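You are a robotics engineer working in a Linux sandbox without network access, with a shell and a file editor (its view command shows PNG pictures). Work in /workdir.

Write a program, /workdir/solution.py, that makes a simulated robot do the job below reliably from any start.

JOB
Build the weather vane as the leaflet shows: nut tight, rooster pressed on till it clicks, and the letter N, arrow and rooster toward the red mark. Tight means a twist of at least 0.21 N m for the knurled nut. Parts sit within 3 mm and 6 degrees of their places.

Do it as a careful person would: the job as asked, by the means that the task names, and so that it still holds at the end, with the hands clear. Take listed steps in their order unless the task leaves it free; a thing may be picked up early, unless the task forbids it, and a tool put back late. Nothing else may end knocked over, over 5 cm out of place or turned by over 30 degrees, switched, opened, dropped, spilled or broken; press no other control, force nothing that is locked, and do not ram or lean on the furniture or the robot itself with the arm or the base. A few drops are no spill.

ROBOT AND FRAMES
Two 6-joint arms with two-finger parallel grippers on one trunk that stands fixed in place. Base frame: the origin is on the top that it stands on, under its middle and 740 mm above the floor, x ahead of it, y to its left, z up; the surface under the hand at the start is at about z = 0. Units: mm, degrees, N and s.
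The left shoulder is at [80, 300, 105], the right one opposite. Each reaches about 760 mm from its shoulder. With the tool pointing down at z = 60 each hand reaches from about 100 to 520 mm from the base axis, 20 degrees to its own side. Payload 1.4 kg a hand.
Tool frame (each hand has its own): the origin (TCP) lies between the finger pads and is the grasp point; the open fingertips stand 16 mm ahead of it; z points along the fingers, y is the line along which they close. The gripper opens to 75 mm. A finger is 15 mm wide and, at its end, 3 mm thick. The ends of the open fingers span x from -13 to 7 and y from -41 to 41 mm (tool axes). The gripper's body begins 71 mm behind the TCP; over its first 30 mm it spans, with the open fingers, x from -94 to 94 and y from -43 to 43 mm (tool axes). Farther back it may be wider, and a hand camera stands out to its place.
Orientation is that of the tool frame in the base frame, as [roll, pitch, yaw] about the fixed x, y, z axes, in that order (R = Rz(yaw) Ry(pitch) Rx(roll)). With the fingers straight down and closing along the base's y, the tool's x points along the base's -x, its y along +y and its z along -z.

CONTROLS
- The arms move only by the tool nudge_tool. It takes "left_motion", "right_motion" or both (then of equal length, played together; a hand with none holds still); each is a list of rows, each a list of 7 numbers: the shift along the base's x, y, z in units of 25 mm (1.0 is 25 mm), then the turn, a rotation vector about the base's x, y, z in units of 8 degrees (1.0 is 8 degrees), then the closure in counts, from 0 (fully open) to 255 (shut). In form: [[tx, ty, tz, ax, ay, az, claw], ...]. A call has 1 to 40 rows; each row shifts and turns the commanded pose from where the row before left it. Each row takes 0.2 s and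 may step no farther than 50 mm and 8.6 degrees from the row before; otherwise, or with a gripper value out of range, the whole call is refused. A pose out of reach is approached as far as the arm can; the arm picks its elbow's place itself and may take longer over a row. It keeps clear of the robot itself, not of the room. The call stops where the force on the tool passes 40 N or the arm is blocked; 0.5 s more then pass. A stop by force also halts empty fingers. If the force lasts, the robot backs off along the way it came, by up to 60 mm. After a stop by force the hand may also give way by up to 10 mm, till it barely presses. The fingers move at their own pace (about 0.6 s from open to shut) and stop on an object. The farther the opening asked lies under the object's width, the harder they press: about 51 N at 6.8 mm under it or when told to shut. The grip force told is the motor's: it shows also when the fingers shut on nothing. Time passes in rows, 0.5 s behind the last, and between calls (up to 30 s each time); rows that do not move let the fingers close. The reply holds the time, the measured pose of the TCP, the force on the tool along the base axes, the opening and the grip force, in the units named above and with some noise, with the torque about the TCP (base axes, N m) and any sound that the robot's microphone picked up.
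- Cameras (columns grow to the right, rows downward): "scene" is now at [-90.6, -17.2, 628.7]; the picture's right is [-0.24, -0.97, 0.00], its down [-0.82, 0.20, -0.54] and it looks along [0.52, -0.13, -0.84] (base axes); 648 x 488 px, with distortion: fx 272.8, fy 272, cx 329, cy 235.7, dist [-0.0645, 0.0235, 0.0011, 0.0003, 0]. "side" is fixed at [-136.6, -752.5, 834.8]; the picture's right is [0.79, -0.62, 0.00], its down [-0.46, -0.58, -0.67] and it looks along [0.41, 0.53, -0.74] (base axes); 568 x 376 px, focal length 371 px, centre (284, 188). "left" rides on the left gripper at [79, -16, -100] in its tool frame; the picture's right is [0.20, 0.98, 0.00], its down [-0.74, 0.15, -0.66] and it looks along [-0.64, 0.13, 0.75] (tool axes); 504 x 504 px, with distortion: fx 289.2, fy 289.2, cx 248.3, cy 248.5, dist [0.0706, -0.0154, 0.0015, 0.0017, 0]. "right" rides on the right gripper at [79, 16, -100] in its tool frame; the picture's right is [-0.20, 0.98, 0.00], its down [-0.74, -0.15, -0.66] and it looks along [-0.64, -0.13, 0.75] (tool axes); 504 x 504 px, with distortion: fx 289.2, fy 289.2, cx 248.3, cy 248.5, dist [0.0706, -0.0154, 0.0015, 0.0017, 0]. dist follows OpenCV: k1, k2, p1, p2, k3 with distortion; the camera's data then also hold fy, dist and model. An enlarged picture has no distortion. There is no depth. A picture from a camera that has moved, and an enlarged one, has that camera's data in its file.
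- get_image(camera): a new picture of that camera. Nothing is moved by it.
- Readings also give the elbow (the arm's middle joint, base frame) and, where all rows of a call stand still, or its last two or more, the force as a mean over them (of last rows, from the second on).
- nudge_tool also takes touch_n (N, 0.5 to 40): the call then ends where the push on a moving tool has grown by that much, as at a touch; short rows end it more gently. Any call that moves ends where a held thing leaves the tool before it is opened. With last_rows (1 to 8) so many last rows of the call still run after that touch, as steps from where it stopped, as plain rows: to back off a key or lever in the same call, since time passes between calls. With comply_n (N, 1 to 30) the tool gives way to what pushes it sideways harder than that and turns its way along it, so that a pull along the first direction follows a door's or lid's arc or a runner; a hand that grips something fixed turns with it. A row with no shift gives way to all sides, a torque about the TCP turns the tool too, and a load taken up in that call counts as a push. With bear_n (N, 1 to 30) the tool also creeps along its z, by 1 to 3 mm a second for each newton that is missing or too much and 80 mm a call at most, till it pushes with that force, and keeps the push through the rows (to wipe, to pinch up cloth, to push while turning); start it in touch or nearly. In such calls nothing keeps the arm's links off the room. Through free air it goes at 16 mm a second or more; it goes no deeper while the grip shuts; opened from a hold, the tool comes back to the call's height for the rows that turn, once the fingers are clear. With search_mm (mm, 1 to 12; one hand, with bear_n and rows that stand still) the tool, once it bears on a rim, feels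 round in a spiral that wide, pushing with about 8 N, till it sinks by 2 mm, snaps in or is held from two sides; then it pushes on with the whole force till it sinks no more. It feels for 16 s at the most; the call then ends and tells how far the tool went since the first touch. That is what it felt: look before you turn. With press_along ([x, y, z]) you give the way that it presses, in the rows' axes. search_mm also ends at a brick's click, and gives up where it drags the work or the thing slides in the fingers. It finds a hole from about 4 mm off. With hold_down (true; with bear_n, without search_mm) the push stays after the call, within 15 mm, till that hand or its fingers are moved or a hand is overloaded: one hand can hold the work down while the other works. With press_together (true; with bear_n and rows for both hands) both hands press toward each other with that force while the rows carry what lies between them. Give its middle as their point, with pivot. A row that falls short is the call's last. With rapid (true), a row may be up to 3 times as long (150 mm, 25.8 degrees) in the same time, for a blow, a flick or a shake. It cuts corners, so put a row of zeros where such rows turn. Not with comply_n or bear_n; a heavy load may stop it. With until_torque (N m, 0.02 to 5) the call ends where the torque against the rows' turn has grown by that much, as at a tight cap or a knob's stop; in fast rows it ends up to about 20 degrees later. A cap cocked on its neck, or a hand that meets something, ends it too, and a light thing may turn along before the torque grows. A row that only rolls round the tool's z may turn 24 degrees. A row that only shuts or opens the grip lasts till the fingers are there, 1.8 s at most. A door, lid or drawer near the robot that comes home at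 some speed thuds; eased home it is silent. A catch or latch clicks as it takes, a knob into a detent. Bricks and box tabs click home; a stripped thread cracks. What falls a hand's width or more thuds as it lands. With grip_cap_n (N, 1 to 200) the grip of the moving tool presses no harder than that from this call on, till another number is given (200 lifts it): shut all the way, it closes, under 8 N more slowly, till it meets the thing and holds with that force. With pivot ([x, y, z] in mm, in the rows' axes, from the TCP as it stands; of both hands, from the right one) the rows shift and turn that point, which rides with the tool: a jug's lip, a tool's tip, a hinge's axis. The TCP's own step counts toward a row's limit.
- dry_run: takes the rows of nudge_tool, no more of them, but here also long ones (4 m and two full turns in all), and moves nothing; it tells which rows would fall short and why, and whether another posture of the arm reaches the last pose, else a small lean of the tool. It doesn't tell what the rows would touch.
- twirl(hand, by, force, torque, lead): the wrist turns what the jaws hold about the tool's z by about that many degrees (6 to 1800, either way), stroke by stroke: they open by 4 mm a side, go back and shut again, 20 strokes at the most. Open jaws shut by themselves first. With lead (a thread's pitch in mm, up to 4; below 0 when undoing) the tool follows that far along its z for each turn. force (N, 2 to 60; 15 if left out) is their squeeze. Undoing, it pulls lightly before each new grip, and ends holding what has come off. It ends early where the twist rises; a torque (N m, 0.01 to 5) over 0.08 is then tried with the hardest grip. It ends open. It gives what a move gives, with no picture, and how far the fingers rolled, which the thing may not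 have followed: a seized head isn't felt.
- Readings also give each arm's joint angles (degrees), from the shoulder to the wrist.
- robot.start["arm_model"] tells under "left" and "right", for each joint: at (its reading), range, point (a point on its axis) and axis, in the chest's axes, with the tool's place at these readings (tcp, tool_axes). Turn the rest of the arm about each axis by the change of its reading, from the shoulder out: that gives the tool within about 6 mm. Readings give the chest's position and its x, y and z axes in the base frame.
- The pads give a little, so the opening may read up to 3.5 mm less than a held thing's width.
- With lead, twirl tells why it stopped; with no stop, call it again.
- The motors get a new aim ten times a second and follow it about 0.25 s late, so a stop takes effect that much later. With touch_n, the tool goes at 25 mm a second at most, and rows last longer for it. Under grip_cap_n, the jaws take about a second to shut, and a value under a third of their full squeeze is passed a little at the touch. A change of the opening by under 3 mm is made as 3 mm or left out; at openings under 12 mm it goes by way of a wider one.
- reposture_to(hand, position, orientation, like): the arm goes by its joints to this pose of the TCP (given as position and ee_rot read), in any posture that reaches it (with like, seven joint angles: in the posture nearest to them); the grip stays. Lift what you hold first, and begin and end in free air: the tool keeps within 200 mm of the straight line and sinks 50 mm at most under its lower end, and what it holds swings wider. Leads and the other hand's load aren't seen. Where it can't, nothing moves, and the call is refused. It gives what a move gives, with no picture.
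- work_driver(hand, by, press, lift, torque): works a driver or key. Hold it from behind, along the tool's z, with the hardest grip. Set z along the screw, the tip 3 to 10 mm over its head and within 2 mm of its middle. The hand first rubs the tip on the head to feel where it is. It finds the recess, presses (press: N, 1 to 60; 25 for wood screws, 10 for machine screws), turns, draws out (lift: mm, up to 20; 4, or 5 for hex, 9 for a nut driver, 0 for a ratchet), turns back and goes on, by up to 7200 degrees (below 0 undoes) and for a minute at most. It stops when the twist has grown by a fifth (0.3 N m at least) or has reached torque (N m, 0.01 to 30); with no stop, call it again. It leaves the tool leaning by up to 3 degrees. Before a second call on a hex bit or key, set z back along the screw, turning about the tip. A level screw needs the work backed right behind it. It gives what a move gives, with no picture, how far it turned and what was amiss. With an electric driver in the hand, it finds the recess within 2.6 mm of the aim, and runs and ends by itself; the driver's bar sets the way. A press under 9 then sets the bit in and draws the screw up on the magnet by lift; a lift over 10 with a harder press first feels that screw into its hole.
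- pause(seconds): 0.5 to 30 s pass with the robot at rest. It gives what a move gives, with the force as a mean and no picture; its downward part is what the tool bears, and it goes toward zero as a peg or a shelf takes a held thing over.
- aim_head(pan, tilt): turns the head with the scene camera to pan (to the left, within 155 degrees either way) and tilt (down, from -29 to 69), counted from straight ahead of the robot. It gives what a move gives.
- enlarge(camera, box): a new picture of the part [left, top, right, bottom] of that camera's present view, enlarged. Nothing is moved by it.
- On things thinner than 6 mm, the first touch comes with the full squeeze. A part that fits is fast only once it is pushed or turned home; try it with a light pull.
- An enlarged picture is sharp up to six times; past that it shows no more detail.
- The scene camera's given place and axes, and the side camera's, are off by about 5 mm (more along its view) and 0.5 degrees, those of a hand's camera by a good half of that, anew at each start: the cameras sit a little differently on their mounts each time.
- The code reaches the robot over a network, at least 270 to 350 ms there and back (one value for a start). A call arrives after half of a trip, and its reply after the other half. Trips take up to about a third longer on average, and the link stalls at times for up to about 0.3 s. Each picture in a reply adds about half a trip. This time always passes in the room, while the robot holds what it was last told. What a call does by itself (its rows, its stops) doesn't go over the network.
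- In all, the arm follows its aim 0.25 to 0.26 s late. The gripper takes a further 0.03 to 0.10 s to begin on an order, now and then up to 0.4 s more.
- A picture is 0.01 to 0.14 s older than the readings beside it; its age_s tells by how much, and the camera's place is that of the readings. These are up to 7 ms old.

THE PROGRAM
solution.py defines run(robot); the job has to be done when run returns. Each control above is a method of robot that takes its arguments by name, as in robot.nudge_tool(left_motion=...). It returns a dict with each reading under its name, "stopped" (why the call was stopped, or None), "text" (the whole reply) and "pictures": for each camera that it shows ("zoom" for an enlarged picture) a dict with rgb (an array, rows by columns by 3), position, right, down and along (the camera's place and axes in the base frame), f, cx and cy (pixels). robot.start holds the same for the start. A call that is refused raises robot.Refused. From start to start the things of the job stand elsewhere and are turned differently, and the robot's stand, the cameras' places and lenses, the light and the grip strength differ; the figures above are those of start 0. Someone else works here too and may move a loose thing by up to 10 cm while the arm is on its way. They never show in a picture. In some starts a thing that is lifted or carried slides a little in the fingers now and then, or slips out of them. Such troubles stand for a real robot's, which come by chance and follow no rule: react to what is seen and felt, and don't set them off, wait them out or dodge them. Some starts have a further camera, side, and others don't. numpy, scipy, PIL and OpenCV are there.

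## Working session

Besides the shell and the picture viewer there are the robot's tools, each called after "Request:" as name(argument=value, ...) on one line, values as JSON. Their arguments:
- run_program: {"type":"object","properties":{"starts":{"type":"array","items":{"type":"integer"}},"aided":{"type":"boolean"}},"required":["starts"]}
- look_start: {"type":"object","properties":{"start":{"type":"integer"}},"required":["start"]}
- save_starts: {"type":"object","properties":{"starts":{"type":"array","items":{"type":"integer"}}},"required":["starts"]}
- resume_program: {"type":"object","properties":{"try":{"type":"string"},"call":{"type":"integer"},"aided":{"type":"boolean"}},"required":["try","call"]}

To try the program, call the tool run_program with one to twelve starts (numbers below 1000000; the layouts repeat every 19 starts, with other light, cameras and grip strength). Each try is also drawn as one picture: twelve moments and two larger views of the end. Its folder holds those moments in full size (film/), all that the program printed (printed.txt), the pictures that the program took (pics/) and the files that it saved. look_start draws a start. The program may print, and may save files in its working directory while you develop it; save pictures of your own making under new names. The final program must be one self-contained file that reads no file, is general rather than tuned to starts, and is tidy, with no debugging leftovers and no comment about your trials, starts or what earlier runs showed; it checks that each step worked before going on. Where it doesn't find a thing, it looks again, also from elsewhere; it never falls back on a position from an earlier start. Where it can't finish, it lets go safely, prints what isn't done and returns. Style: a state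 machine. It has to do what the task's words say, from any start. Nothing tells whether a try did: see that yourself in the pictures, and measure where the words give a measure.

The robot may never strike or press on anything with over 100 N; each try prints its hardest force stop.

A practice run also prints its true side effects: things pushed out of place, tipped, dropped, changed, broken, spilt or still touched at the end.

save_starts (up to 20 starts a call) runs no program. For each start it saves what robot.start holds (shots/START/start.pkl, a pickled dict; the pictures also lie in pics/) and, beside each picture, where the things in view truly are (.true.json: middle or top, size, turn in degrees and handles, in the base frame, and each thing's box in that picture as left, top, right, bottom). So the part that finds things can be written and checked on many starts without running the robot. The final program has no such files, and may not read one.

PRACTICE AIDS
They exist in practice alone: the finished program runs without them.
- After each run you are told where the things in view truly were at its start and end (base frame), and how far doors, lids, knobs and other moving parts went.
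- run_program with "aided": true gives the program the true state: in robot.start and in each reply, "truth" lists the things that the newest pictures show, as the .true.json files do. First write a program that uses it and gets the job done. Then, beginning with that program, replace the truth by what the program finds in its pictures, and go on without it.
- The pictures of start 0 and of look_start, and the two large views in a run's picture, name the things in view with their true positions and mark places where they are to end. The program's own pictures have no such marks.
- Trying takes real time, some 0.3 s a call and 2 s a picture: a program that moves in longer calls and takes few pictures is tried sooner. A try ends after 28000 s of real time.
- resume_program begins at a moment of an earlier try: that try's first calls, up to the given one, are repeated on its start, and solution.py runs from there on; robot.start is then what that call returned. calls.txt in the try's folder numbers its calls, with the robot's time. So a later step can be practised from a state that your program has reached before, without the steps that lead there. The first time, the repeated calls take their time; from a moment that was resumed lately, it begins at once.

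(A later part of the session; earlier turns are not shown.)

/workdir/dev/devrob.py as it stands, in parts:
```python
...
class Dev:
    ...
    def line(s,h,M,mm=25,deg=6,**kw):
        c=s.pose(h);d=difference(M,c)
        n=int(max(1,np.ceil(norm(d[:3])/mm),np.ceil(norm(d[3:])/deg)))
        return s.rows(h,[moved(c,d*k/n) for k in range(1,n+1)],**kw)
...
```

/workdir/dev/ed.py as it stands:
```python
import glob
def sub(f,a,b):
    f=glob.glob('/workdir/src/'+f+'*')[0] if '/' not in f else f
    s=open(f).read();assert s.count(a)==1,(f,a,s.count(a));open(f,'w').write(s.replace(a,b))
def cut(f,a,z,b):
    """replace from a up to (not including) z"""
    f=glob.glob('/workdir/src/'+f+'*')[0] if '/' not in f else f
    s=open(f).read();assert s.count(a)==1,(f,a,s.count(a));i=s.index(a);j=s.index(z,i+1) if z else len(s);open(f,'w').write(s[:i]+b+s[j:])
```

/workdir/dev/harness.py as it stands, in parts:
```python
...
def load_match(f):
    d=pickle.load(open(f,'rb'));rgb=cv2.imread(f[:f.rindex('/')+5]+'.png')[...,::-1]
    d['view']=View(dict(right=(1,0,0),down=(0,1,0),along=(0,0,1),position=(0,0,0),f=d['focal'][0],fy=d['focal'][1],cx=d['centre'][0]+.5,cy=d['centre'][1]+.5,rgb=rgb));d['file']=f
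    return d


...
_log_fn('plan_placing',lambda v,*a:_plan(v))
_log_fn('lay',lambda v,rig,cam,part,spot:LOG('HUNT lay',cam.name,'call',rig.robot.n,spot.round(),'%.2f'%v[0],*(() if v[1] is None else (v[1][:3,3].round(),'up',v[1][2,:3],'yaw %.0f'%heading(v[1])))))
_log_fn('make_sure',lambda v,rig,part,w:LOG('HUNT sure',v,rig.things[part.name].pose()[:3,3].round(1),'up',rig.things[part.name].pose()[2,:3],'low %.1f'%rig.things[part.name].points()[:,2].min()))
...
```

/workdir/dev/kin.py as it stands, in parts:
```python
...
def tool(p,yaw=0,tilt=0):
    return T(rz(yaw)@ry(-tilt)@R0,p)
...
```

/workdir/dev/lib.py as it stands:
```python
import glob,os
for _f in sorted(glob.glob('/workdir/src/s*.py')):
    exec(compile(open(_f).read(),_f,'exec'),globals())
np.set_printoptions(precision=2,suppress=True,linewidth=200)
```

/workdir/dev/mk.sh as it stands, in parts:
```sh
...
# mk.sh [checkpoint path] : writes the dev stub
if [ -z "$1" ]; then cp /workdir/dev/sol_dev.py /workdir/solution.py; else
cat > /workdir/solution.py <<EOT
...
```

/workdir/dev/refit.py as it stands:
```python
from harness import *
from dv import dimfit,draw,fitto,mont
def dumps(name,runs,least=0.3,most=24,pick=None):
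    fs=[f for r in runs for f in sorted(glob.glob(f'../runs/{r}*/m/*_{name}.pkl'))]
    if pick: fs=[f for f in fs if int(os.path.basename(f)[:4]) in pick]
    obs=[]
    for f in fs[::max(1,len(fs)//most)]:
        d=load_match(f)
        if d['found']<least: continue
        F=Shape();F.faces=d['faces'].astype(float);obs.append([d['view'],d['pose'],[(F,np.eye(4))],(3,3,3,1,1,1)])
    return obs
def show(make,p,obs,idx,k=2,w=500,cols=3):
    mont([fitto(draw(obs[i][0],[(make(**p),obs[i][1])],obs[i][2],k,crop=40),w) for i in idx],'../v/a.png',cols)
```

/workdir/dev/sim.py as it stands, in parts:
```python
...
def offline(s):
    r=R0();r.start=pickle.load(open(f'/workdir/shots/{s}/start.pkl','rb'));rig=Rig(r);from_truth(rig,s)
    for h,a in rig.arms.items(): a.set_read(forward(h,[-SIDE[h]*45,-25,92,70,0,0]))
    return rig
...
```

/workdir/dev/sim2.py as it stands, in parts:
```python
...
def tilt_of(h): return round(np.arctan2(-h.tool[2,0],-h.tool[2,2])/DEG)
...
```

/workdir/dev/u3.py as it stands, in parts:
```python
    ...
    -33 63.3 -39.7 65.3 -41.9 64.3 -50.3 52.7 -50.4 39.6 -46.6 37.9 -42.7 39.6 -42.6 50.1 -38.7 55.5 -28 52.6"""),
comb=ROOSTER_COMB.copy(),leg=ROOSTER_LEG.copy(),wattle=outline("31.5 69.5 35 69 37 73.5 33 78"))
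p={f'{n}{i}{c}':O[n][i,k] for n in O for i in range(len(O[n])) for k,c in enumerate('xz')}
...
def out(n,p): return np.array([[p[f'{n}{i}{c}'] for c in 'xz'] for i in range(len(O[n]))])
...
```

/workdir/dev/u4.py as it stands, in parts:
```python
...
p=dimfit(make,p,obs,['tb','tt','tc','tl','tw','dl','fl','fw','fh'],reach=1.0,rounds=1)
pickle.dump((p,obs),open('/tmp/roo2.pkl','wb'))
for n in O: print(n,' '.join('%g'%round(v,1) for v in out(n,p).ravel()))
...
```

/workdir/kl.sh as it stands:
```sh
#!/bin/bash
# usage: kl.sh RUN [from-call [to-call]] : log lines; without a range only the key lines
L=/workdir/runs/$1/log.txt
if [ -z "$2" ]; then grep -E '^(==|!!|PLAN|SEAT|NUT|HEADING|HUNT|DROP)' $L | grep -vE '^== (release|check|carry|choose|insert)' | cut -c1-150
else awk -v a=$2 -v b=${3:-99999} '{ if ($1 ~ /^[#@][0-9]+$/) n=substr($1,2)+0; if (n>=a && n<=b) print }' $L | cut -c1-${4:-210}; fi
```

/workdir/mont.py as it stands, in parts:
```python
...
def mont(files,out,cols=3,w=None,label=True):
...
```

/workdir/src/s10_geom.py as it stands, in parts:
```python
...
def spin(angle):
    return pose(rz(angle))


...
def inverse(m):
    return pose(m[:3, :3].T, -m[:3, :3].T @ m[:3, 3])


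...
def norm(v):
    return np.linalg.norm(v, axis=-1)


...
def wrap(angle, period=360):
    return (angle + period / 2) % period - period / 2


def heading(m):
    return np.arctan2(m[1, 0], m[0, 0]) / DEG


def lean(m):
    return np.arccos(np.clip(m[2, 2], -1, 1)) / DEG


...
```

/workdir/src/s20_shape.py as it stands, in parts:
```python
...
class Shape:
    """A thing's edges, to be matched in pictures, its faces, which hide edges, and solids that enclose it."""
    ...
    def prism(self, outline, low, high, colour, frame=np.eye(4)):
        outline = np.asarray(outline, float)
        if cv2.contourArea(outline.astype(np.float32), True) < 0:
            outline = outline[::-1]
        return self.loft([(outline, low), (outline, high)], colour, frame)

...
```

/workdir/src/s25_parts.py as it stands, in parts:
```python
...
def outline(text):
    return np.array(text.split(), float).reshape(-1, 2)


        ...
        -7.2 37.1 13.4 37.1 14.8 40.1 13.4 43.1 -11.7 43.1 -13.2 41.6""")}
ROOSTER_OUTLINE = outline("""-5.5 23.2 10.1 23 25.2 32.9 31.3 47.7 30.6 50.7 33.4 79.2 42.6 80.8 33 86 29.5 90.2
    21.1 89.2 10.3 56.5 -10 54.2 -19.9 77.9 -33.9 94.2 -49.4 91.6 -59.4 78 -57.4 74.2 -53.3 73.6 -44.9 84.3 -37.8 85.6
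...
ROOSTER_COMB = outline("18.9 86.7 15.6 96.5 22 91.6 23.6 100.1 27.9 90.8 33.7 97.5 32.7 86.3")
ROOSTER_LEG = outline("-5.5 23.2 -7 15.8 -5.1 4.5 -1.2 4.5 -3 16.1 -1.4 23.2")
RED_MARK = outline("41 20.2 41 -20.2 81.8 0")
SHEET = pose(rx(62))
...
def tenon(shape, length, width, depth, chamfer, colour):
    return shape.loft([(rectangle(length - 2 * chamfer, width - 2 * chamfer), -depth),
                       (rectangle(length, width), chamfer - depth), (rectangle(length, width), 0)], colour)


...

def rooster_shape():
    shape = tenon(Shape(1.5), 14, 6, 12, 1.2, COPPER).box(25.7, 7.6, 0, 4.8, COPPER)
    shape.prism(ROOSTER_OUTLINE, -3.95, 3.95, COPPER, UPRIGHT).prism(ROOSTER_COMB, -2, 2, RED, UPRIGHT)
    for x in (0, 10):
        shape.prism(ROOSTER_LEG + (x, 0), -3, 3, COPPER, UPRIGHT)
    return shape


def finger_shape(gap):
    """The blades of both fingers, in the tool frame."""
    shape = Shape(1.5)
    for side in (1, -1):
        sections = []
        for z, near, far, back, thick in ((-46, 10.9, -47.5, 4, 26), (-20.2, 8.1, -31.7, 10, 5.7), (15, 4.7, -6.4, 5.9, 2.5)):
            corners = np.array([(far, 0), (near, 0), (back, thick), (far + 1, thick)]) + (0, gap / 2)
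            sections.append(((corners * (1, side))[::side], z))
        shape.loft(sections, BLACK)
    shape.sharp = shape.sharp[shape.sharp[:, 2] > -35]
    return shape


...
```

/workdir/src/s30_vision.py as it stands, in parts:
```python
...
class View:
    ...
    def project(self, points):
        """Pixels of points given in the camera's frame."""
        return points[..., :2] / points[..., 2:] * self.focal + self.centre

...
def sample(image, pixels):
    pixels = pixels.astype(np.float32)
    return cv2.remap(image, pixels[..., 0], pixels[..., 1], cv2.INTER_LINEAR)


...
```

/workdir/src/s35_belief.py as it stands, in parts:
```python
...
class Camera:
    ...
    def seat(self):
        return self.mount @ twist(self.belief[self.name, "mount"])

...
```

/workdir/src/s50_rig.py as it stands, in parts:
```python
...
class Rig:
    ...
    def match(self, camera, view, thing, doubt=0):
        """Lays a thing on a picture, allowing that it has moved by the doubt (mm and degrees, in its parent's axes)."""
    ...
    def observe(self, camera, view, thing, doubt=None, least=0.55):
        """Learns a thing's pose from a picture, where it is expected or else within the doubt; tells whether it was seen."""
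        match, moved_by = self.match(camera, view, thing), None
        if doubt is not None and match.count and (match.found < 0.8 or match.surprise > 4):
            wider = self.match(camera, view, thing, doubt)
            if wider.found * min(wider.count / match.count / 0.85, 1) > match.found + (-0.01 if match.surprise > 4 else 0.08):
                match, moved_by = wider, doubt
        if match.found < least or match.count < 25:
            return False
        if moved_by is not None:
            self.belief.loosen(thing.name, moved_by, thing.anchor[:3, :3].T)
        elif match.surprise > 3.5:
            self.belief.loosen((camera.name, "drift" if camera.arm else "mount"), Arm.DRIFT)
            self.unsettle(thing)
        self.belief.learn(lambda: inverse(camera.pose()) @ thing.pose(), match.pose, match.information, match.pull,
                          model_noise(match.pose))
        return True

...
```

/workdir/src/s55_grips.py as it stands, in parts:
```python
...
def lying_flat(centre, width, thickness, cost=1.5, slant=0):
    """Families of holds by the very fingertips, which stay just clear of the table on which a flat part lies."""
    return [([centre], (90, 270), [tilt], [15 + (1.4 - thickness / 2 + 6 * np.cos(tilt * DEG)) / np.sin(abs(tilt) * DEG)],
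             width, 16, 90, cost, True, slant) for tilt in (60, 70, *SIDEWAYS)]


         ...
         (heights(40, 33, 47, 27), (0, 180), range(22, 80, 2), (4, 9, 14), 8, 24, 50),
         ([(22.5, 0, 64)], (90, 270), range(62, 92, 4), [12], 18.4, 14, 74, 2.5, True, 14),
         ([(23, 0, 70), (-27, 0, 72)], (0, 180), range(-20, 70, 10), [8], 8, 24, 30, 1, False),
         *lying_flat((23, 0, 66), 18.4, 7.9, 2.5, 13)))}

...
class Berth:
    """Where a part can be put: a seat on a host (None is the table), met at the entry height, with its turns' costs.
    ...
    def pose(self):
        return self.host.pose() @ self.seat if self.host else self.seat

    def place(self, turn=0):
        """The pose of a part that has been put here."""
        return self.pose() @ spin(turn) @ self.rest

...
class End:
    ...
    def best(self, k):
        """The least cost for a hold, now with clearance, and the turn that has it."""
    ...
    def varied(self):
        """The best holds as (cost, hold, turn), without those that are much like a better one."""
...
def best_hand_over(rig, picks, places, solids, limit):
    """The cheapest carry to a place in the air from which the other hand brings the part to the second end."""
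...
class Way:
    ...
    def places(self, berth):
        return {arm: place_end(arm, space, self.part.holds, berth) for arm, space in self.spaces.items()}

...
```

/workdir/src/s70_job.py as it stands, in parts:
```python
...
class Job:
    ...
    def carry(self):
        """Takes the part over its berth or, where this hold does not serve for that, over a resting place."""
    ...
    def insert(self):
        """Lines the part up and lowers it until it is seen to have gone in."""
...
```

View /workdir/v/a.png

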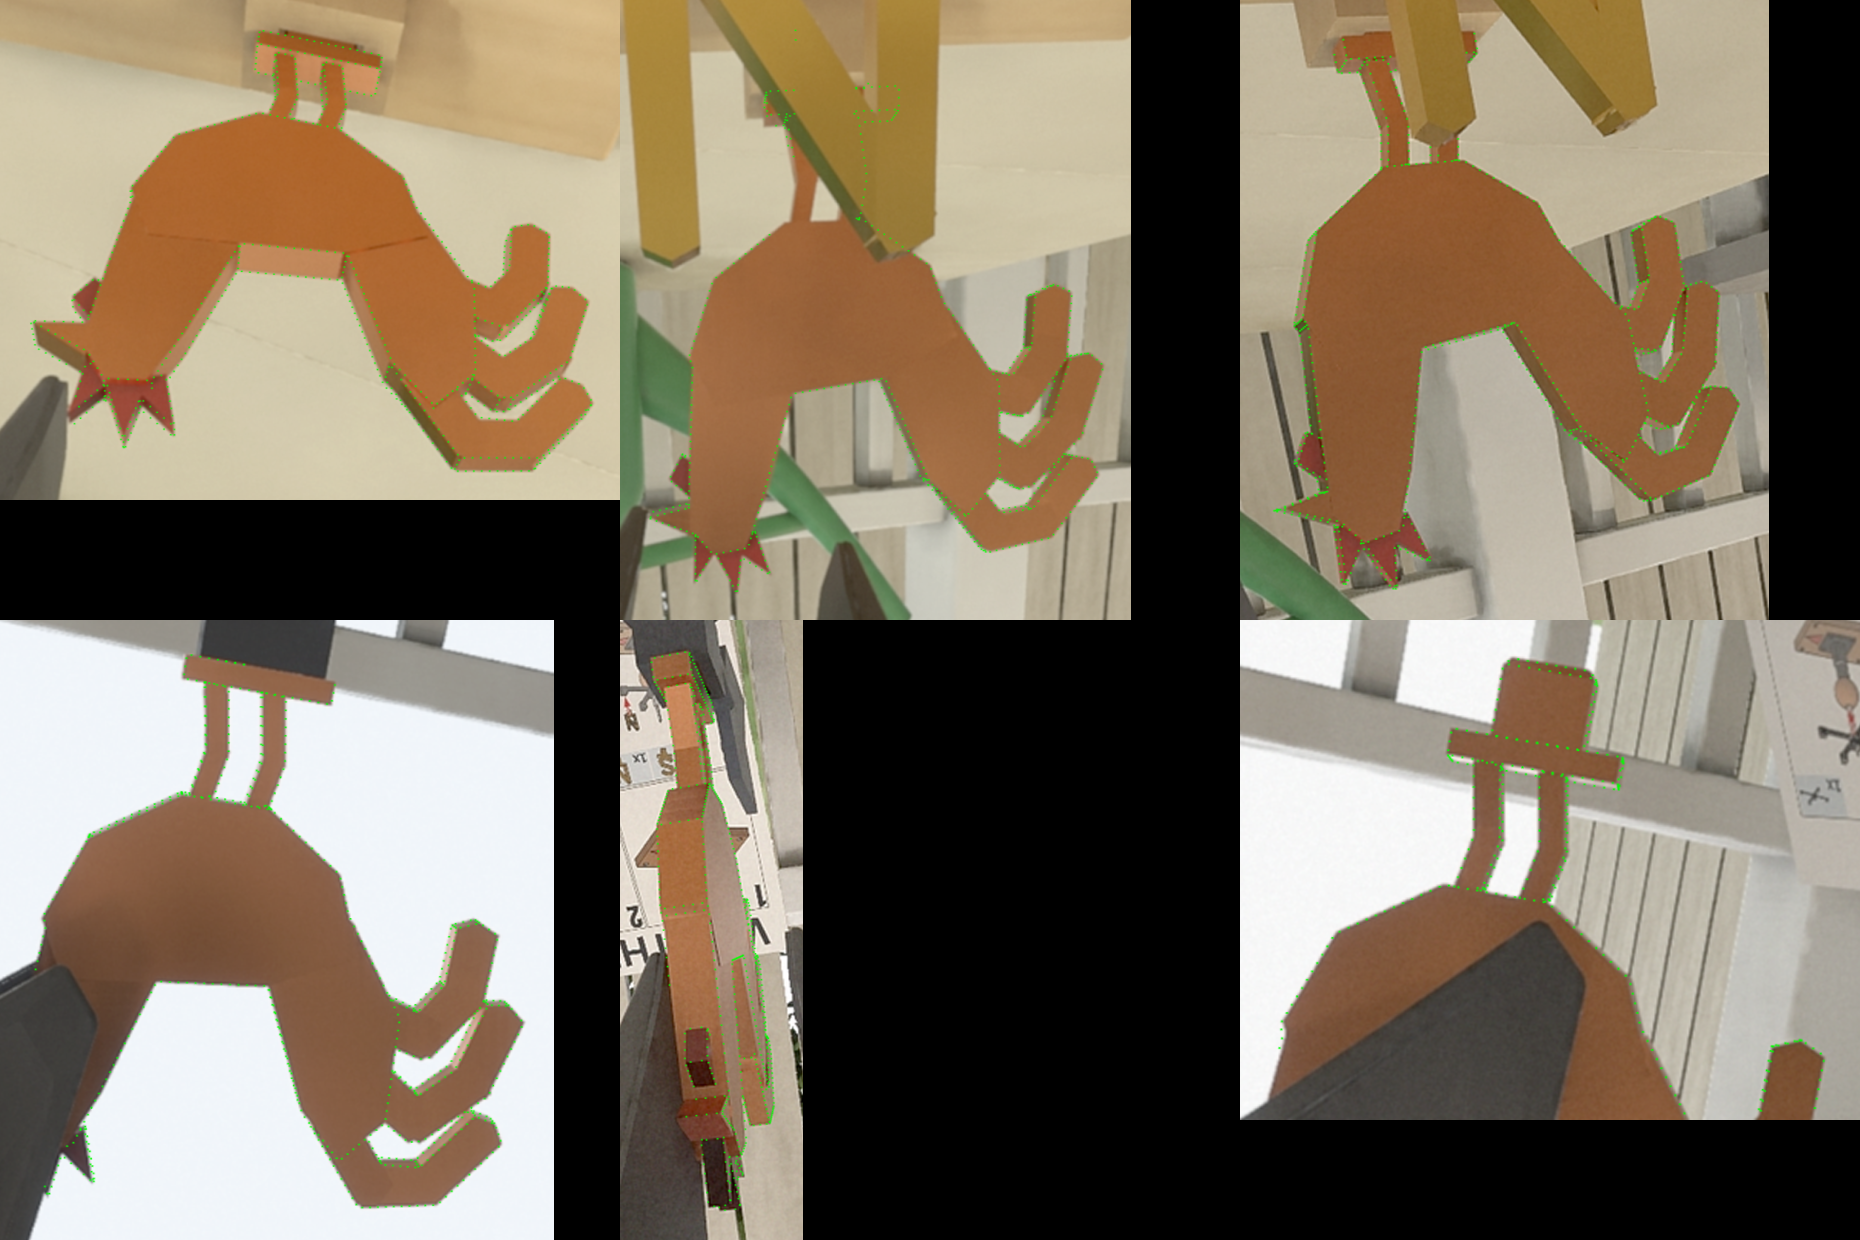

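```bash
cd /workdir/dev && cat > /tmp/e.py <<'EOF'
import sys;sys.path.insert(0,'/workdir/dev')
from ed import *
from u3 import *
import textwrap
p,obs=pickle.load(open('/tmp/roo2.pkl','rb'))
def txt(n): return ' '.join('%g'%round(v*0.996+(0.15 if k%2==0 else 0),1) for k,v in enumerate(out(n,p).ravel()))
def lit(name,n):
    t=txt(n)
    if len(t)+len(name)<110: return f'{name} = outline("{t}")\n'
    w=t.split();pairs=[a+'~'+b for a,b in zip(w[::2],w[1::2])]
    return '\n'.join(textwrap.wrap(f'{name}~=~outline("""'+' '.join(pairs)+'""")',122,subsequent_indent='    ',break_on_hyphens=False)).replace('~',' ')+'\n'
cut('s25','ROOSTER_OUTLINE = ','RED_MARK = ',''.join(lit('ROOSTER_'+n.upper(),n) for n in O))
cut('s25','def rooster_shape','def finger_shape','''def rooster_shape():
    shape = tenon(Shape(1.5), 14, 6, 12, 1.2, COPPER).box(25.9, 7.2, 0, 4, COPPER)
    for plate, half, colour in ((ROOSTER_BODY, 3.95, COPPER), (ROOSTER_TAIL, 2.45, COPPER), (ROOSTER_LEG, 2.45, COPPER),
                                (ROOSTER_LEG + (10, 0), 2.45, COPPER), (ROOSTER_COMB, 1.85, RED), (ROOSTER_WATTLE, 1.85, RED)):
        shape.prism(plate, -half, half, colour, UPRIGHT)
    return shape


''')
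EOF
python3 /tmp/e.py; grep -A9 '^ROOSTER_BODY' ../src/s25_parts.py; cat sim2.py; cat sim.py | head -60
```

```text
ROOSTER_BODY = outline("""-5.6 23.1 10.2 23.1 25.3 33.1 31.3 48.1 30.5 49.2 33.3 79.6 42.7 81.2 32.1 85.5 28.5 90.3
    20.5 89.2 9.6 56.3 -10.4 53.9 -20.8 76.6 -29.2 84.5 -36.4 75.9 -35.2 56 -22.4 39 -19.5 32.2""")
ROOSTER_TAIL = outline("""-20.7 76.3 -34.9 93.5 -49.7 90.7 -59.5 76.9 -57.4 73.4 -53.4 72.4 -44.8 83.9 -37.6 84.4
    -31.2 76.3 -34.4 75.1 -41.8 79.3 -44.3 78.7 -54.9 68.2 -58.5 53.6 -55.2 50.8 -51.3 51.2 -47.6 64.4 -41.8 70.2
    -33.4 64.5 -33.1 61.5 -41.6 63.3 -43.2 62 -50.2 51.5 -50.3 38.5 -46.5 36.8 -42.5 38.4 -42.4 49 -38.5 54.7
    -28.8 51.7""")
ROOSTER_COMB = outline("18.5 86.4 15.5 96.3 22.1 91.8 23.4 100.4 28.2 89.7 33 97.4 32.3 86.5")
ROOSTER_LEG = outline("-5.4 22.4 -6.7 15.3 -4.9 4.1 -0.8 4 -2.8 15 -1 23.7")
ROOSTER_WATTLE = outline("30.6 70.8 34.1 68.1 37.4 73.3 32.3 78")
RED_MARK = outline("41 20.2 41 -20.2 81.8 0")
from sim import *
def tilt_of(h): return round(np.arctan2(-h.tool[2,0],-h.tool[2,2])/DEG)
def rest_arms(rig):
    for h,a in rig.arms.items(): a.set_read(forward(h,[-SIDE[h]*45,-25,92,70,0,0]));a.load=None;a.gap=75
import lib
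def follow(rig,p,n=5):
    th=rig.things[p.name];t=''
    job=Job.__new__(Job);job.rig=rig;job.todo=[p];job.shunned=[]
    def fake(rig,wanted,slack): a=rig.things['arrow'];a.anchor=a.anchor@spin(wanted-arrow_heading(rig))
    for n in range(n):
        if p.name=='rooster' and not isinstance(th.parent,Arm):
            old,lib.swing=lib.swing,fake;job.offer_arrow();lib.swing=old
        try: pl=job.way().next_leg(job.goal())
        except Trouble: t+='NONE';break
        t+='%s%d/%.1f%s'%(pl.arm.hand[0].upper()+('e' if p.host=='cross' and pl.hold.width>9 else ''),tilt_of(pl.hold),pl.cost-pl.berth.shortfall(pl.hold)/25,'@%d'%(pl.turn if p.name=='arrow' else arrow_heading(rig)) if p.name in('arrow','rooster') and pl.berth.final else '')
        rest_arms(rig)
        if pl.berth.aloft:
            pl.arm.set_read(shift(z=HOVER)@pl.berth.place()@pl.hold.tool);pl.arm.gap=pl.hold.width;pl.arm.load=th
            th.put(pl.arm,inverse(pl.hold.tool),ON_TABLE/8);t+='~'
        else:
            th.put(pl.berth.host,pl.berth.seat@spin(pl.turn)@pl.berth.rest,ON_TABLE,pl.berth.entry)
            if pl.berth.final: break
            t+='>' if lean(pl.berth.rest)<5 else '_'
    else: t+='LOOP'
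    rest_arms(rig)
    return t
if __name__=='__main__':
    import sys
    only=[a for a in sys.argv[1:] if not a.isdigit()];ss=[int(a) for a in sys.argv[1:] if a.isdigit()]
    for s in ss or range(19):
        rig=offline(s);o=[];t0=time.time()
        for p in PARTS.values():
            if not only or p.name in only: o.append(p.name[:3]+':'+follow(rig,p))
            rig.things[p.name].put(rig.things[p.host],p.seat,ON_TABLE)
        print(s,' '.join(o),'%.1fs'%(time.time()-t0),flush=True)
"""Offline stand-in: a rig with true things and parked arms."""
from devrob import *
import time
PART=PARTS
BASES={0:(340,-102,-85),1:(332,-150,-85),2:(392,2,-95),3:(416,-146,-40),4:(392,-298,-90),5:(348,-250,-90),6:(388,-194,-90),7:(380,202,-90),8:(396,-102,-90),9:(396,-98,-90),10:(388,-102,-90),11:(332,-142,-90),12:(396,50,-90),13:(384,-90,-90),14:(396,-10,-90),15:(396,2,-90),16:(384,2,-90),17:(380,-102,-90),18:(388,-190,-90)}
def true_pose(n,t):
    F=pose(rz(t['yaw']),[*t['centre'][:2],t['foot_top_z'][0]])
    return F@{'mast':shift(z=32),'rooster':shift(8.5,0,12),'arrow':shift(-6.7),'can':shift(x=70),'leaflet':shift(y=-90),**{k:shift(z=13) for k in 'SNWE'}}.get(n,np.eye(4))
def add(rig,n,F,parent=None,spread=ON_TABLE):
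    t=rig.things[n];t.put(parent,F,spread,0 if parent is None else PART[n].entry);return t
def from_truth(rig,s):
    T=truth0(s)
    for n,t in T.items():
        if n not in SLOTS: add(rig,n,true_pose(n,t))
    for n in SLOTS: add(rig,n,SLOTS[n],rig.things['holder'],(.5,.5,.4,1.2,1.2,1.5))
    b=BASES[s%19];add(rig,'base',pose(rz(b[2]),(b[0],b[1],0)))
class R0: pass
def offline(s):
    r=R0();r.start=pickle.load(open(f'/workdir/shots/{s}/start.pkl','rb'));rig=Rig(r);from_truth(rig,s)
    for h,a in rig.arms.items(): a.set_read(forward(h,[-SIDE[h]*45,-25,92,70,0,0]))
    return rig
def goal_berth(rig,p):
    turns={t:abs(wrap(t))/200 for t in ANY_TURN} if p.name in('arrow','rooster') else dict.fromkeys(p.same,0)
    return Berth(rig.things[p.host],p.seat,p.entry,turns,True)
if __name__=='__main__':
    import sys
    for s in map(int,sys.argv[1:]) if sys.argv[1:] else range(19):
        rig=offline(s);o=[];t0=time.time()
        for p in PARTS.values():
            th=rig.things[p.name];t=p.name[:3]+':'
            for n in range(3):
                try: pl=plan_leg(rig,p,goal_berth(rig,p),[rig.things['arrow']]*(p.name=='rooster'))
                except Trouble: t+='NONE';break
                t+='%s%d/%.1f%s'%(pl.arm.hand[0].upper()+('e' if p.host=='cross' and pl.hold.width>9 else ''),pl.hold.tilt,pl.cost-pl.berth.shortfall(pl.hold)/25,'@%d'%pl.turn if p.name in('arrow','rooster') and pl.turn else '')
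                th.put(pl.berth.host,pl.berth.seat@spin(pl.turn),ON_TABLE,pl.berth.entry)
                if pl.berth.final: break
                t+='>'
            o.append(t);th.put(rig.things[p.host],p.seat,ON_TABLE)
        print(s,' '.join(o),'%.1fs'%(time.time()-t0),flush=True)
```

```bash
cd /workdir/dev && cat > u5.py <<'EOF'
from sim2 import *
for s in (12,15,5,7):
    rig=offline(s)
    for p in list(PARTS.values())[:-1]: rig.things[p.name].put(rig.things[p.host],p.seat,ON_TABLE)
    p=PARTS['rooster'];w=Way(rig,p,[])
    print(s,'rooster',rig.things['rooster'].pose()[:3,3].round(),'yaw %.0f'%heading(rig.things['rooster'].pose()),'base',rig.things['base'].pose()[:3,3],'can',rig.things['can'].pose()[:3,3].round(),'%.0f'%heading(rig.things['can'].pose()))
    goal=Berth(rig.things['arrow'],p.seat,p.entry,dict.fromkeys(ANY_TURN,0),True)
    pl=w.places(goal)
    for arm in rig.arms.values():
        for nm,E in (('pick',w.source[arm]),('place',pl[arm])):
            fam={}
            for k,h in enumerate(p.holds):
                key=(h.width,h.firm,round(heading(h.tool@pose(FINGERS_DOWN))/90)%4)
                if E.bounds[k]<np.inf: fam.setdefault(key,[[],[]])[0].append(tilt_of(h))
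                if E.bounds[k]<np.inf and E.best(k)[0]<np.inf: fam[key][1].append(tilt_of(h))
            print('  ',arm.hand,nm,{k:[(min(x),max(x)) if x else None for x in v] for k,v in fam.items()})
EOF
python3 u5.py
```

```text
12 rooster [333. 395.  26.] yaw -71 base [396.  50.   0.] can [746. 380.   0.] -85
   right pick {}
   right place {(8, True, 0): [(46, 78), (48, 78)], (8, True, 2): [(46, 78), (48, 78)], (18.4, True, 1): [(-62, 118), (-62, 118)], (18.4, True, 0): [(78, 90), (78, 90)], (18.4, True, 3): [(-76, 118), (-76, 118)]}
   left pick {(8, True, 0): [(22, 38), (22, 36)], (8, True, 2): [(22, 38), (22, 38)], (18.4, True, 1): [(60, 74), (60, 74)], (8, False, 0): [(-20, 20), (-20, 20)], (8, False, 2): [(-20, 20), (-20, 20)]}
   left place {(8, True, 0): [(38, 78), (40, 78)], (8, True, 2): [(38, 78), (38, 78)], (18.4, True, 1): [(-48, 118), (-48, 118)], (18.4, True, 0): [(78, 90), (78, 90)], (18.4, True, 3): [(-62, 118), (-62, 118)]}
15 rooster [356. 371.  26.] yaw -72 base [396.   2.   0.] can [746. 330.   0.] -85
   right pick {(18.4, True, 0): [(90, 90), None]}
   right place {(8, True, 0): [(42, 78), (44, 78)], (8, True, 2): [(42, 78), (42, 78)], (18.4, True, 1): [(-76, 118), (60, 118)], (18.4, True, 0): [(78, 90), (78, 90)], (18.4, True, 3): [(-62, 118), (-62, 118)]}
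   left pick {(8, True, 0): [(22, 44), (22, 40)], (8, True, 2): [(22, 34), (22, 32)], (18.4, True, 1): [(60, 74), (60, 74)], (8, False, 0): [(-10, 30), (-10, 30)], (8, False, 2): [(-20, 10), (-20, 10)]}
   left place {(8, True, 0): [(42, 78), (44, 78)], (8, True, 2): [(42, 78), (42, 78)], (18.4, True, 1): [(-62, 118), (-62, 118)], (18.4, True, 0): [(78, 90), (78, 90)], (18.4, True, 3): [(60, 118), (60, 118)]}
5 rooster [350.  67.  26.] yaw -98 base [ 348. -250.    0.] can [696.  80.   0.] -85
   right pick {(8, True, 2): [(22, 78), (22, 56)], (18.4, True, 1): [(60, 74), (60, 74)], (18.4, True, 0): [(78, 82), (78, 82)], (8, False, 2): [(20, 60), (20, 60)], (18.4, True, 3): [(-62, -48), (-62, -48)]}
   right place {(8, True, 0): [(34, 78), (36, 78)], (8, True, 2): [(34, 78), (36, 78)], (18.4, True, 1): [(60, 118), (60, 104)], (18.4, True, 0): [(78, 90), (78, 90)], (18.4, True, 3): [(60, 118), (60, 104)]}
   left pick {(8, True, 0): [(22, 78), (22, 76)], (18.4, True, 1): [(60, 74), (60, 74)], (18.4, True, 0): [(78, 90), (78, 78)], (8, False, 0): [(10, 60), (10, 60)], (8, False, 2): [(-20, -10), (-20, -10)]}
   left place {(8, True, 0): [(68, 78), (68, 78)], (8, True, 2): [(68, 78), (68, 78)], (18.4, True, 1): [(74, 118), (74, 118)], (18.4, True, 0): [(78, 90), (78, 90)], (18.4, True, 3): [(74, 118), (74, 118)]}
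7 rooster [293. 499.  26.] yaw -101 base [380. 202.   0.] can [    0.     0. -2000.] 0
   right pick {}
   right place {(8, True, 0): [(64, 78), (64, 78)], (8, True, 2): [(64, 78), (64, 78)], (18.4, True, 1): [(70, 118), (70, 118)], (18.4, True, 0): [(78, 90), (78, 90)], (18.4, True, 3): [(70, 118), (70, 118)]}
   left pick {(8, True, 2): [(22, 78), (22, 58)], (18.4, True, 1): [(60, 74), (60, 74)], (8, False, 2): [(0, 60), (0, 60)], (18.4, True, 3): [(-76, -48), (-62, -48)]}
   left place {(8, True, 0): [(34, 78), (36, 78)], (8, True, 2): [(34, 78), (36, 78)], (18.4, True, 1): [(-62, 118), (-62, 104)], (18.4, True, 0): [(78, 90), (78, 90)], (18.4, True, 3): [(60, 118), (60, 104)]}
```

```bash
cd /workdir && ./kl.sh 026_start15 106 111 150; cat runs/02[456]*/log.txt | grep -E '^ @' | awk '{k=$2; if($3!="found") {k=$2"_"$3; f=$5} else f=$4; n[k]++; s[k]+=f; if(f<0.55) lo[k]++; if(f<0.7) mid[k]++} END{for(k in n) printf "%s n=%d mean=%.2f <.55:%d <.7:%d\n",k,n[k],s[k]/n[k],lo[k],mid[k]}'
```

```text
#106 t173.9 l n11 d[-49.1 308.6 -69.3 11.1 -26.4 48.8] c145 -> p[313.0, 328.5, 223.0] F[0.7, -2.4, 1.0] M[-0.04, 0.03, 0.01] gap31.3/0 
#107 t176.6 l n9 d[ -9.3 39.8 -58.1 -23.7 34.7 3.6] c0 -> p[305.5, 369.4, 163.2] F[-1.0, -0.4, -1.2] M[0.01, -0.01, 0.01] gap74.5/0 
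 @108 holder found 0.95 n184 off[ 0.6 1. 0.9 0.8 -0.1 0.4] sd[2.2 2. 2.3 0.4 0.5 0.5] cpu0.1
 @108 rooster found 0.59 n710 off[-0.4 -0.1 -0.2 -0.3 -2. 1.1] sd[0.4 0.8 1.4 0.5 0.5 0.4] cpu0.0
 @108 rooster found 0.62 n711 off[-0.4 -0.2 -0.2 -0.2 -2.8 1.4] sd[4. 1.9 3.9 1.2 3.7 1.9] cpu0.1
#109 t181.7 l n17 d[ 7.4 -39.6 -48.8 22.9 -35. -6.7] c145 -> p[311.7, 329.5, 114.5] F[0.8, 0.1, 1.1] M[0.01, 0.02, -0.03] gap32.7/0 
 @110 holder found 0.78 n82 off[-1.9 0.8 -0.1 0.2 0.1 0.4] sd[1.7 1.7 1.8 0.3 0.4 0.4] cpu0.1
 @110 holder found 0.89 n78 off[-3.9 -3.2 9.4 2.2 2.5 2.2] sd[4.3 2.1 4.2 1.1 3.8 1.6] cpu0.1
 @110 S found 0.26 n129 off[ 0.6 1.8 -1.8 -0.8 -1.2 -1.2] sd[1. 1. 1.6 1.6 2. 1.6] cpu0.0
 @110 N found 0.34 n254 off[-0.4 0.1 -5.8 -3.3 -4.6 -2.6] sd[1. 1.1 1.9 1.6 2. 1.6] cpu0.0
 @110 rooster found 0.53 n539 off[ 0.6 3.6 -6.7 -1.6 -1.2 -1.7] sd[0.4 1.3 1.7 0.6 0.5 0.5] cpu0.1
 @110 rooster found 0.52 n550 off[ 0.6 3.8 -7.4 -1.5 -1.9 -1.9] sd[4. 1.9 4.1 1.1 3.8 1.7] cpu0.1
!! TROUBLE pick rooster call 110 Trouble('the rooster is not where it was')
== recover rooster call 110 t182 real166
#111 t184.0 r n1 d[ 0.6 0.3 -1.2 -0.3 0.1 0.2] c0 -> p[247.7, -457.2, 290.0] F[1.1, -0.7, 2.6] M[0.06, 0.02, -0.02] gap75.1/0 
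N n=60 mean=0.80 <.55:1 <.7:3
other n=12 mean=0.89 <.55:0 <.7:0
arrow n=293 mean=0.57 <.55:135 <.7:158
cross n=132 mean=0.82 <.55:1 <.7:3
rooster n=66 mean=0.66 <.55:11 <.7:50
nut n=44 mean=0.85 <.55:4 <.7:4
base n=129 mean=0.75 <.55:0 <.7:39
E n=62 mean=0.87 <.55:0 <.7:1
S n=63 mean=0.78 <.55:1 <.7:12
W n=88 mean=0.78 <.55:1 <.7:6
mast n=343 mean=0.77 <.55:10 <.7:68
small_ball n=44 mean=0.90 <.55:0 <.7:0
holder n=88 mean=0.82 <.55:2 <.7:7
large_ball n=37 mean=0.85 <.55:4 <.7:4
sleeve n=51 mean=0.79 <.55:9 <.7:9
```

```bash
cd /workdir/dev && cat > /tmp/e.py <<'EOF'
import sys;sys.path.insert(0,'/workdir/dev')
from ed import *
sub('s50','''            if wider.found * min(wider.count / match.count / 0.85, 1) > match.found + (-0.01 if match.surprise > 4 else 0.08):
''','''            gain = wider.found * min(wider.count / match.count / 0.85, 1) - match.found
            if gain > (-0.01 if match.surprise > 4 else max(0.08, 16 / match.count)):
''')
sub('s55','''         ([(22.5, 0, 64)], (90, 270), range(62, 92, 4), [12], 18.4, 14, 74, 2.5, True, 14),
''','')
sub('s55','*lying_flat((23, 0, 66), 18.4, 7.9, 2.5, 13)','*lying_flat((22.1, 0, 64), 19.5, 7.9, 5, 12)')
EOF
python3 /tmp/e.py; time python3 sim2.py rooster
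```

```text
0 roo:R48/0.3@-45 3.4s
1 roo:R48/0.3@-59 1.0s
2 roo:L46/0.9@-119 13.8s
3 roo:R48/0.7@-105 1.0s
4 roo:R48/0.8@-75 6.5s
5 roo:R48/0.3@-75 9.1s
6 roo:R48/0.4@-59 4.3s
7 roo:L48/0.5@-90 11.5s
8 roo:R50/0.4@-45 2.5s
9 roo:R48/0.4@-45 1.3s
10 roo:R48/0.4@-45 2.4s
11 roo:R48/0.3@-45 3.5s
12 roo:L38/4.4@-119 11.0s
13 roo:R56/1.3@-45 4.9s
14 roo:L48/1.0@-119 12.9s
15 roo:L70/5.8@0 14.7s
16 roo:L46/2.1@-119 18.6s
17 roo:R48/0.3@-45 2.5s
18 roo:R48/0.2@-59 5.2s
real	2m10.907s
user	2m11.090s
sys	0m0.184s
```

```bash
cd /workdir/dev && cat > u6.py <<'EOF'
from sim2 import *
for s in (12,15):
    rig=offline(s)
    for p in list(PARTS.values())[:-1]: rig.things[p.name].put(rig.things[p.host],p.seat,ON_TABLE)
    p=PARTS['rooster']
    for turn in (0,-60,-120,120,60):
        rig.things['arrow'].anchor=PARTS['arrow'].seat@spin(turn)
        w=Way(rig,p,[]);goal=Berth(rig.things['arrow'],p.seat,p.entry,{0:0},True)
        pl=w.places(goal);t0=time.time()
        b=best_hand_over(rig,w.source,pl,w.solids,np.inf)
        print(s,turn,'%.1f'%b.cost,b.arm and (b.arm.hand,tilt_of(b.hold),b.hold.tool[:3,3].round(),b.berth.place()[:3,3].round(),'lean %.0f'%lean(b.berth.place())),'%.1fs'%(time.time()-t0),
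          {a.hand:[(round(c,1),tilt_of(h)) for c,h,_ in e.varied()][:4] for a,e in w.source.items()},{a.hand:[(round(c,1),tilt_of(h)) for c,h,_ in e.varied()][:3] for a,e in pl.items()})
EOF
python3 u6.py
```

```text
12 0 11.2 ('left', 10, array([-26.,  -0.,  80.]), array([237., -70.,  81.]), 'lean 41') 1.1s {'right': [], 'left': [(np.float64(1.3), 22), (np.float64(1.4), 22), (np.float64(2.2), 22), (np.float64(2.3), 22)]} {'right': [(np.float64(0.9), 64), (np.float64(1.6), 60), (np.float64(5.2), 90)], 'left': [(np.float64(2.4), 68), (np.float64(3.1), 64), (np.float64(5.2), 90)]}
12 -60 inf None 0.7s {'right': [], 'left': [(np.float64(1.3), 22), (np.float64(1.4), 22), (np.float64(2.2), 22), (np.float64(2.3), 22)]} {'right': [(np.float64(0.2), 54), (np.float64(0.6), 54), (np.float64(1.5), 68)], 'left': [(np.float64(5.1), 90), (np.float64(5.3), 104), (np.float64(5.3), 70)]}
12 -120 10.7 ('left', 10, array([-26.,  -0.,  80.]), array([326., -68., 133.]), 'lean 34') 0.8s {'right': [], 'left': [(np.float64(1.3), 22), (np.float64(1.4), 22), (np.float64(2.2), 22), (np.float64(2.3), 22)]} {'right': [(np.float64(5.0), 90), (np.float64(5.2), 104), (np.float64(5.3), 70)], 'left': [(np.float64(0.1), 50), (np.float64(0.4), 60), (np.float64(0.5), 48)]}
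12 120 inf None 0.6s {'right': [], 'left': [(np.float64(1.3), 22), (np.float64(1.4), 22), (np.float64(2.2), 22), (np.float64(2.3), 22)]} {'right': [(np.float64(0.5), 54), (np.float64(1.3), 68), (np.float64(1.3), 58)], 'left': [(np.float64(5.1), 90), (np.float64(5.3), 104), (np.float64(5.4), 70)]}
12 60 11.0 ('left', 10, array([-26.,  -0.,  80.]), array([237., -70.,  81.]), 'lean 41') 0.6s {'right': [], 'left': [(np.float64(1.3), 22), (np.float64(1.4), 22), (np.float64(2.2), 22), (np.float64(2.3), 22)]} {'right': [(np.float64(5.1), 90), (np.float64(5.2), 104), (np.float64(5.3), 70)], 'left': [(np.float64(0.5), 50), (np.float64(0.7), 64), (np.float64(1.1), 56)]}
15 0 11.3 ('left', -10, array([-28.,   0.,  80.]), array([213., -80.,  74.]), 'lean 41') 0.7s {'right': [], 'left': [(np.float64(1.1), 22), (np.float64(1.7), 22), (np.float64(1.8), 36), (np.float64(2.0), 22)]} {'right': [(np.float64(0.8), 62), (np.float64(1.3), 58), (np.float64(5.2), 90)], 'left': [(np.float64(1.1), 64), (np.float64(1.9), 58), (np.float64(5.2), 90)]}
15 -60 inf None 0.6s {'right': [], 'left': [(np.float64(1.1), 22), (np.float64(1.7), 22), (np.float64(1.8), 36), (np.float64(2.0), 22)]} {'right': [(np.float64(0.1), 50), (np.float64(0.4), 60), (np.float64(0.7), 48)], 'left': [(np.float64(5.0), 90), (np.float64(5.2), 104), (np.float64(5.3), 70)]}
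15 -120 10.9 ('left', -10, array([-28.,   0.,  80.]), array([255.,  55.,  74.]), 'lean 41') 0.6s {'right': [], 'left': [(np.float64(1.1), 22), (np.float64(1.7), 22), (np.float64(1.8), 36), (np.float64(2.0), 22)]} {'right': [(np.float64(5.0), 90), (np.float64(5.2), 104), (np.float64(5.3), 70)], 'left': [(np.float64(0.1), 50), (np.float64(0.4), 60), (np.float64(0.6), 48)]}
15 120 inf None 0.5s {'right': [], 'left': [(np.float64(1.1), 22), (np.float64(1.7), 22), (np.float64(1.8), 36), (np.float64(2.0), 22)]} {'right': [(np.float64(0.5), 50), (np.float64(0.7), 64), (np.float64(1.2), 56)], 'left': [(np.float64(5.1), 90), (np.float64(5.3), 104), (np.float64(5.3), 70)]}
15 60 11.4 ('left', -10, array([-28.,   0.,  80.]), array([213., -10., 144.]), 'lean 41') 0.5s {'right': [], 'left': [(np.float64(1.1), 22), (np.float64(1.7), 22), (np.float64(1.8), 36), (np.float64(2.0), 22)]} {'right': [(np.float64(5.1), 90), (np.float64(5.3), 104), (np.float64(5.3), 70)], 'left': [(np.float64(0.5), 50), (np.float64(0.7), 64), (np.float64(1.2), 56)]}
```

```bash
cd /workdir/dev && cat > u7.py <<'EOF'
from refit import *
best=[]
for f in sorted(glob.glob('../runs/02[46]*/m/*_holder.pkl')):
    d=pickle.load(open(f,'rb'));eye=inverse(d['pose'])[:3,3];n=int(os.path.basename(f)[:4])
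    if d['found']<0.7: continue
    for name,sl in SLOTS.items():
        p=carry(d['pose'],sl[:3,3]);u=p[:2]/p[2]*d['focal']+d['centre'];e=eye-sl[:3,3]
        if (u>30).all() and (u<470).all() and e[2]/norm(e)>0.5: best.append((n,d['focal'][0]/p[2]*e[2]/norm(e),f,name))
ims=[]
late=[b for b in best if ('024' in b[2] and (b[3]=='mast' and b[0]>60 or b[3]=='S' and b[0]>200 or b[3]=='N' and b[0]>240)) or ('026' in b[2] and b[3]=='mast' and b[0]>60) ]
late+=[b for b in best if b[3]=='rooster']
sel=[]
for nm,k in (('mast',3),('S',2),('N',1),('rooster',2)): sel+=sorted([b for b in late if b[3]==nm],key=lambda b:-b[1])[:k]
for n,sc,f,name in sel:
    d=load_match(f);v=d['view'];k=12
    X,Y=np.meshgrid(np.arange(-18,18,1/k),np.arange(18,-18,-1/k));P=np.stack([X,Y,0*X],-1)
    im=sample(v.rgb,v.project(carry(d['pose']@SLOTS[name],P)));im=(255*(im[...,::-1]/255.)**0.6).astype(np.uint8).copy()
    for x in range(-15,16,5): cv2.line(im,((x+18)*k,0),((x+18)*k,20),(255,0,0));cv2.line(im,(0,(x+18)*k),(20,(x+18)*k),(255,0,0));cv2.line(im,((x+18)*k,18*k-4),((x+18)*k,18*k+4),(255,0,0));cv2.line(im,(18*k-4,(x+18)*k),(18*k+4,(x+18)*k),(255,0,0))
    cv2.putText(im,name+' '+f[8:24],(25,420),0,0.6,(0,0,255));ims.append(im)
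mont(ims,'../v/a.png',4)
EOF
python3 u7.py
```

```text
(no output)
```

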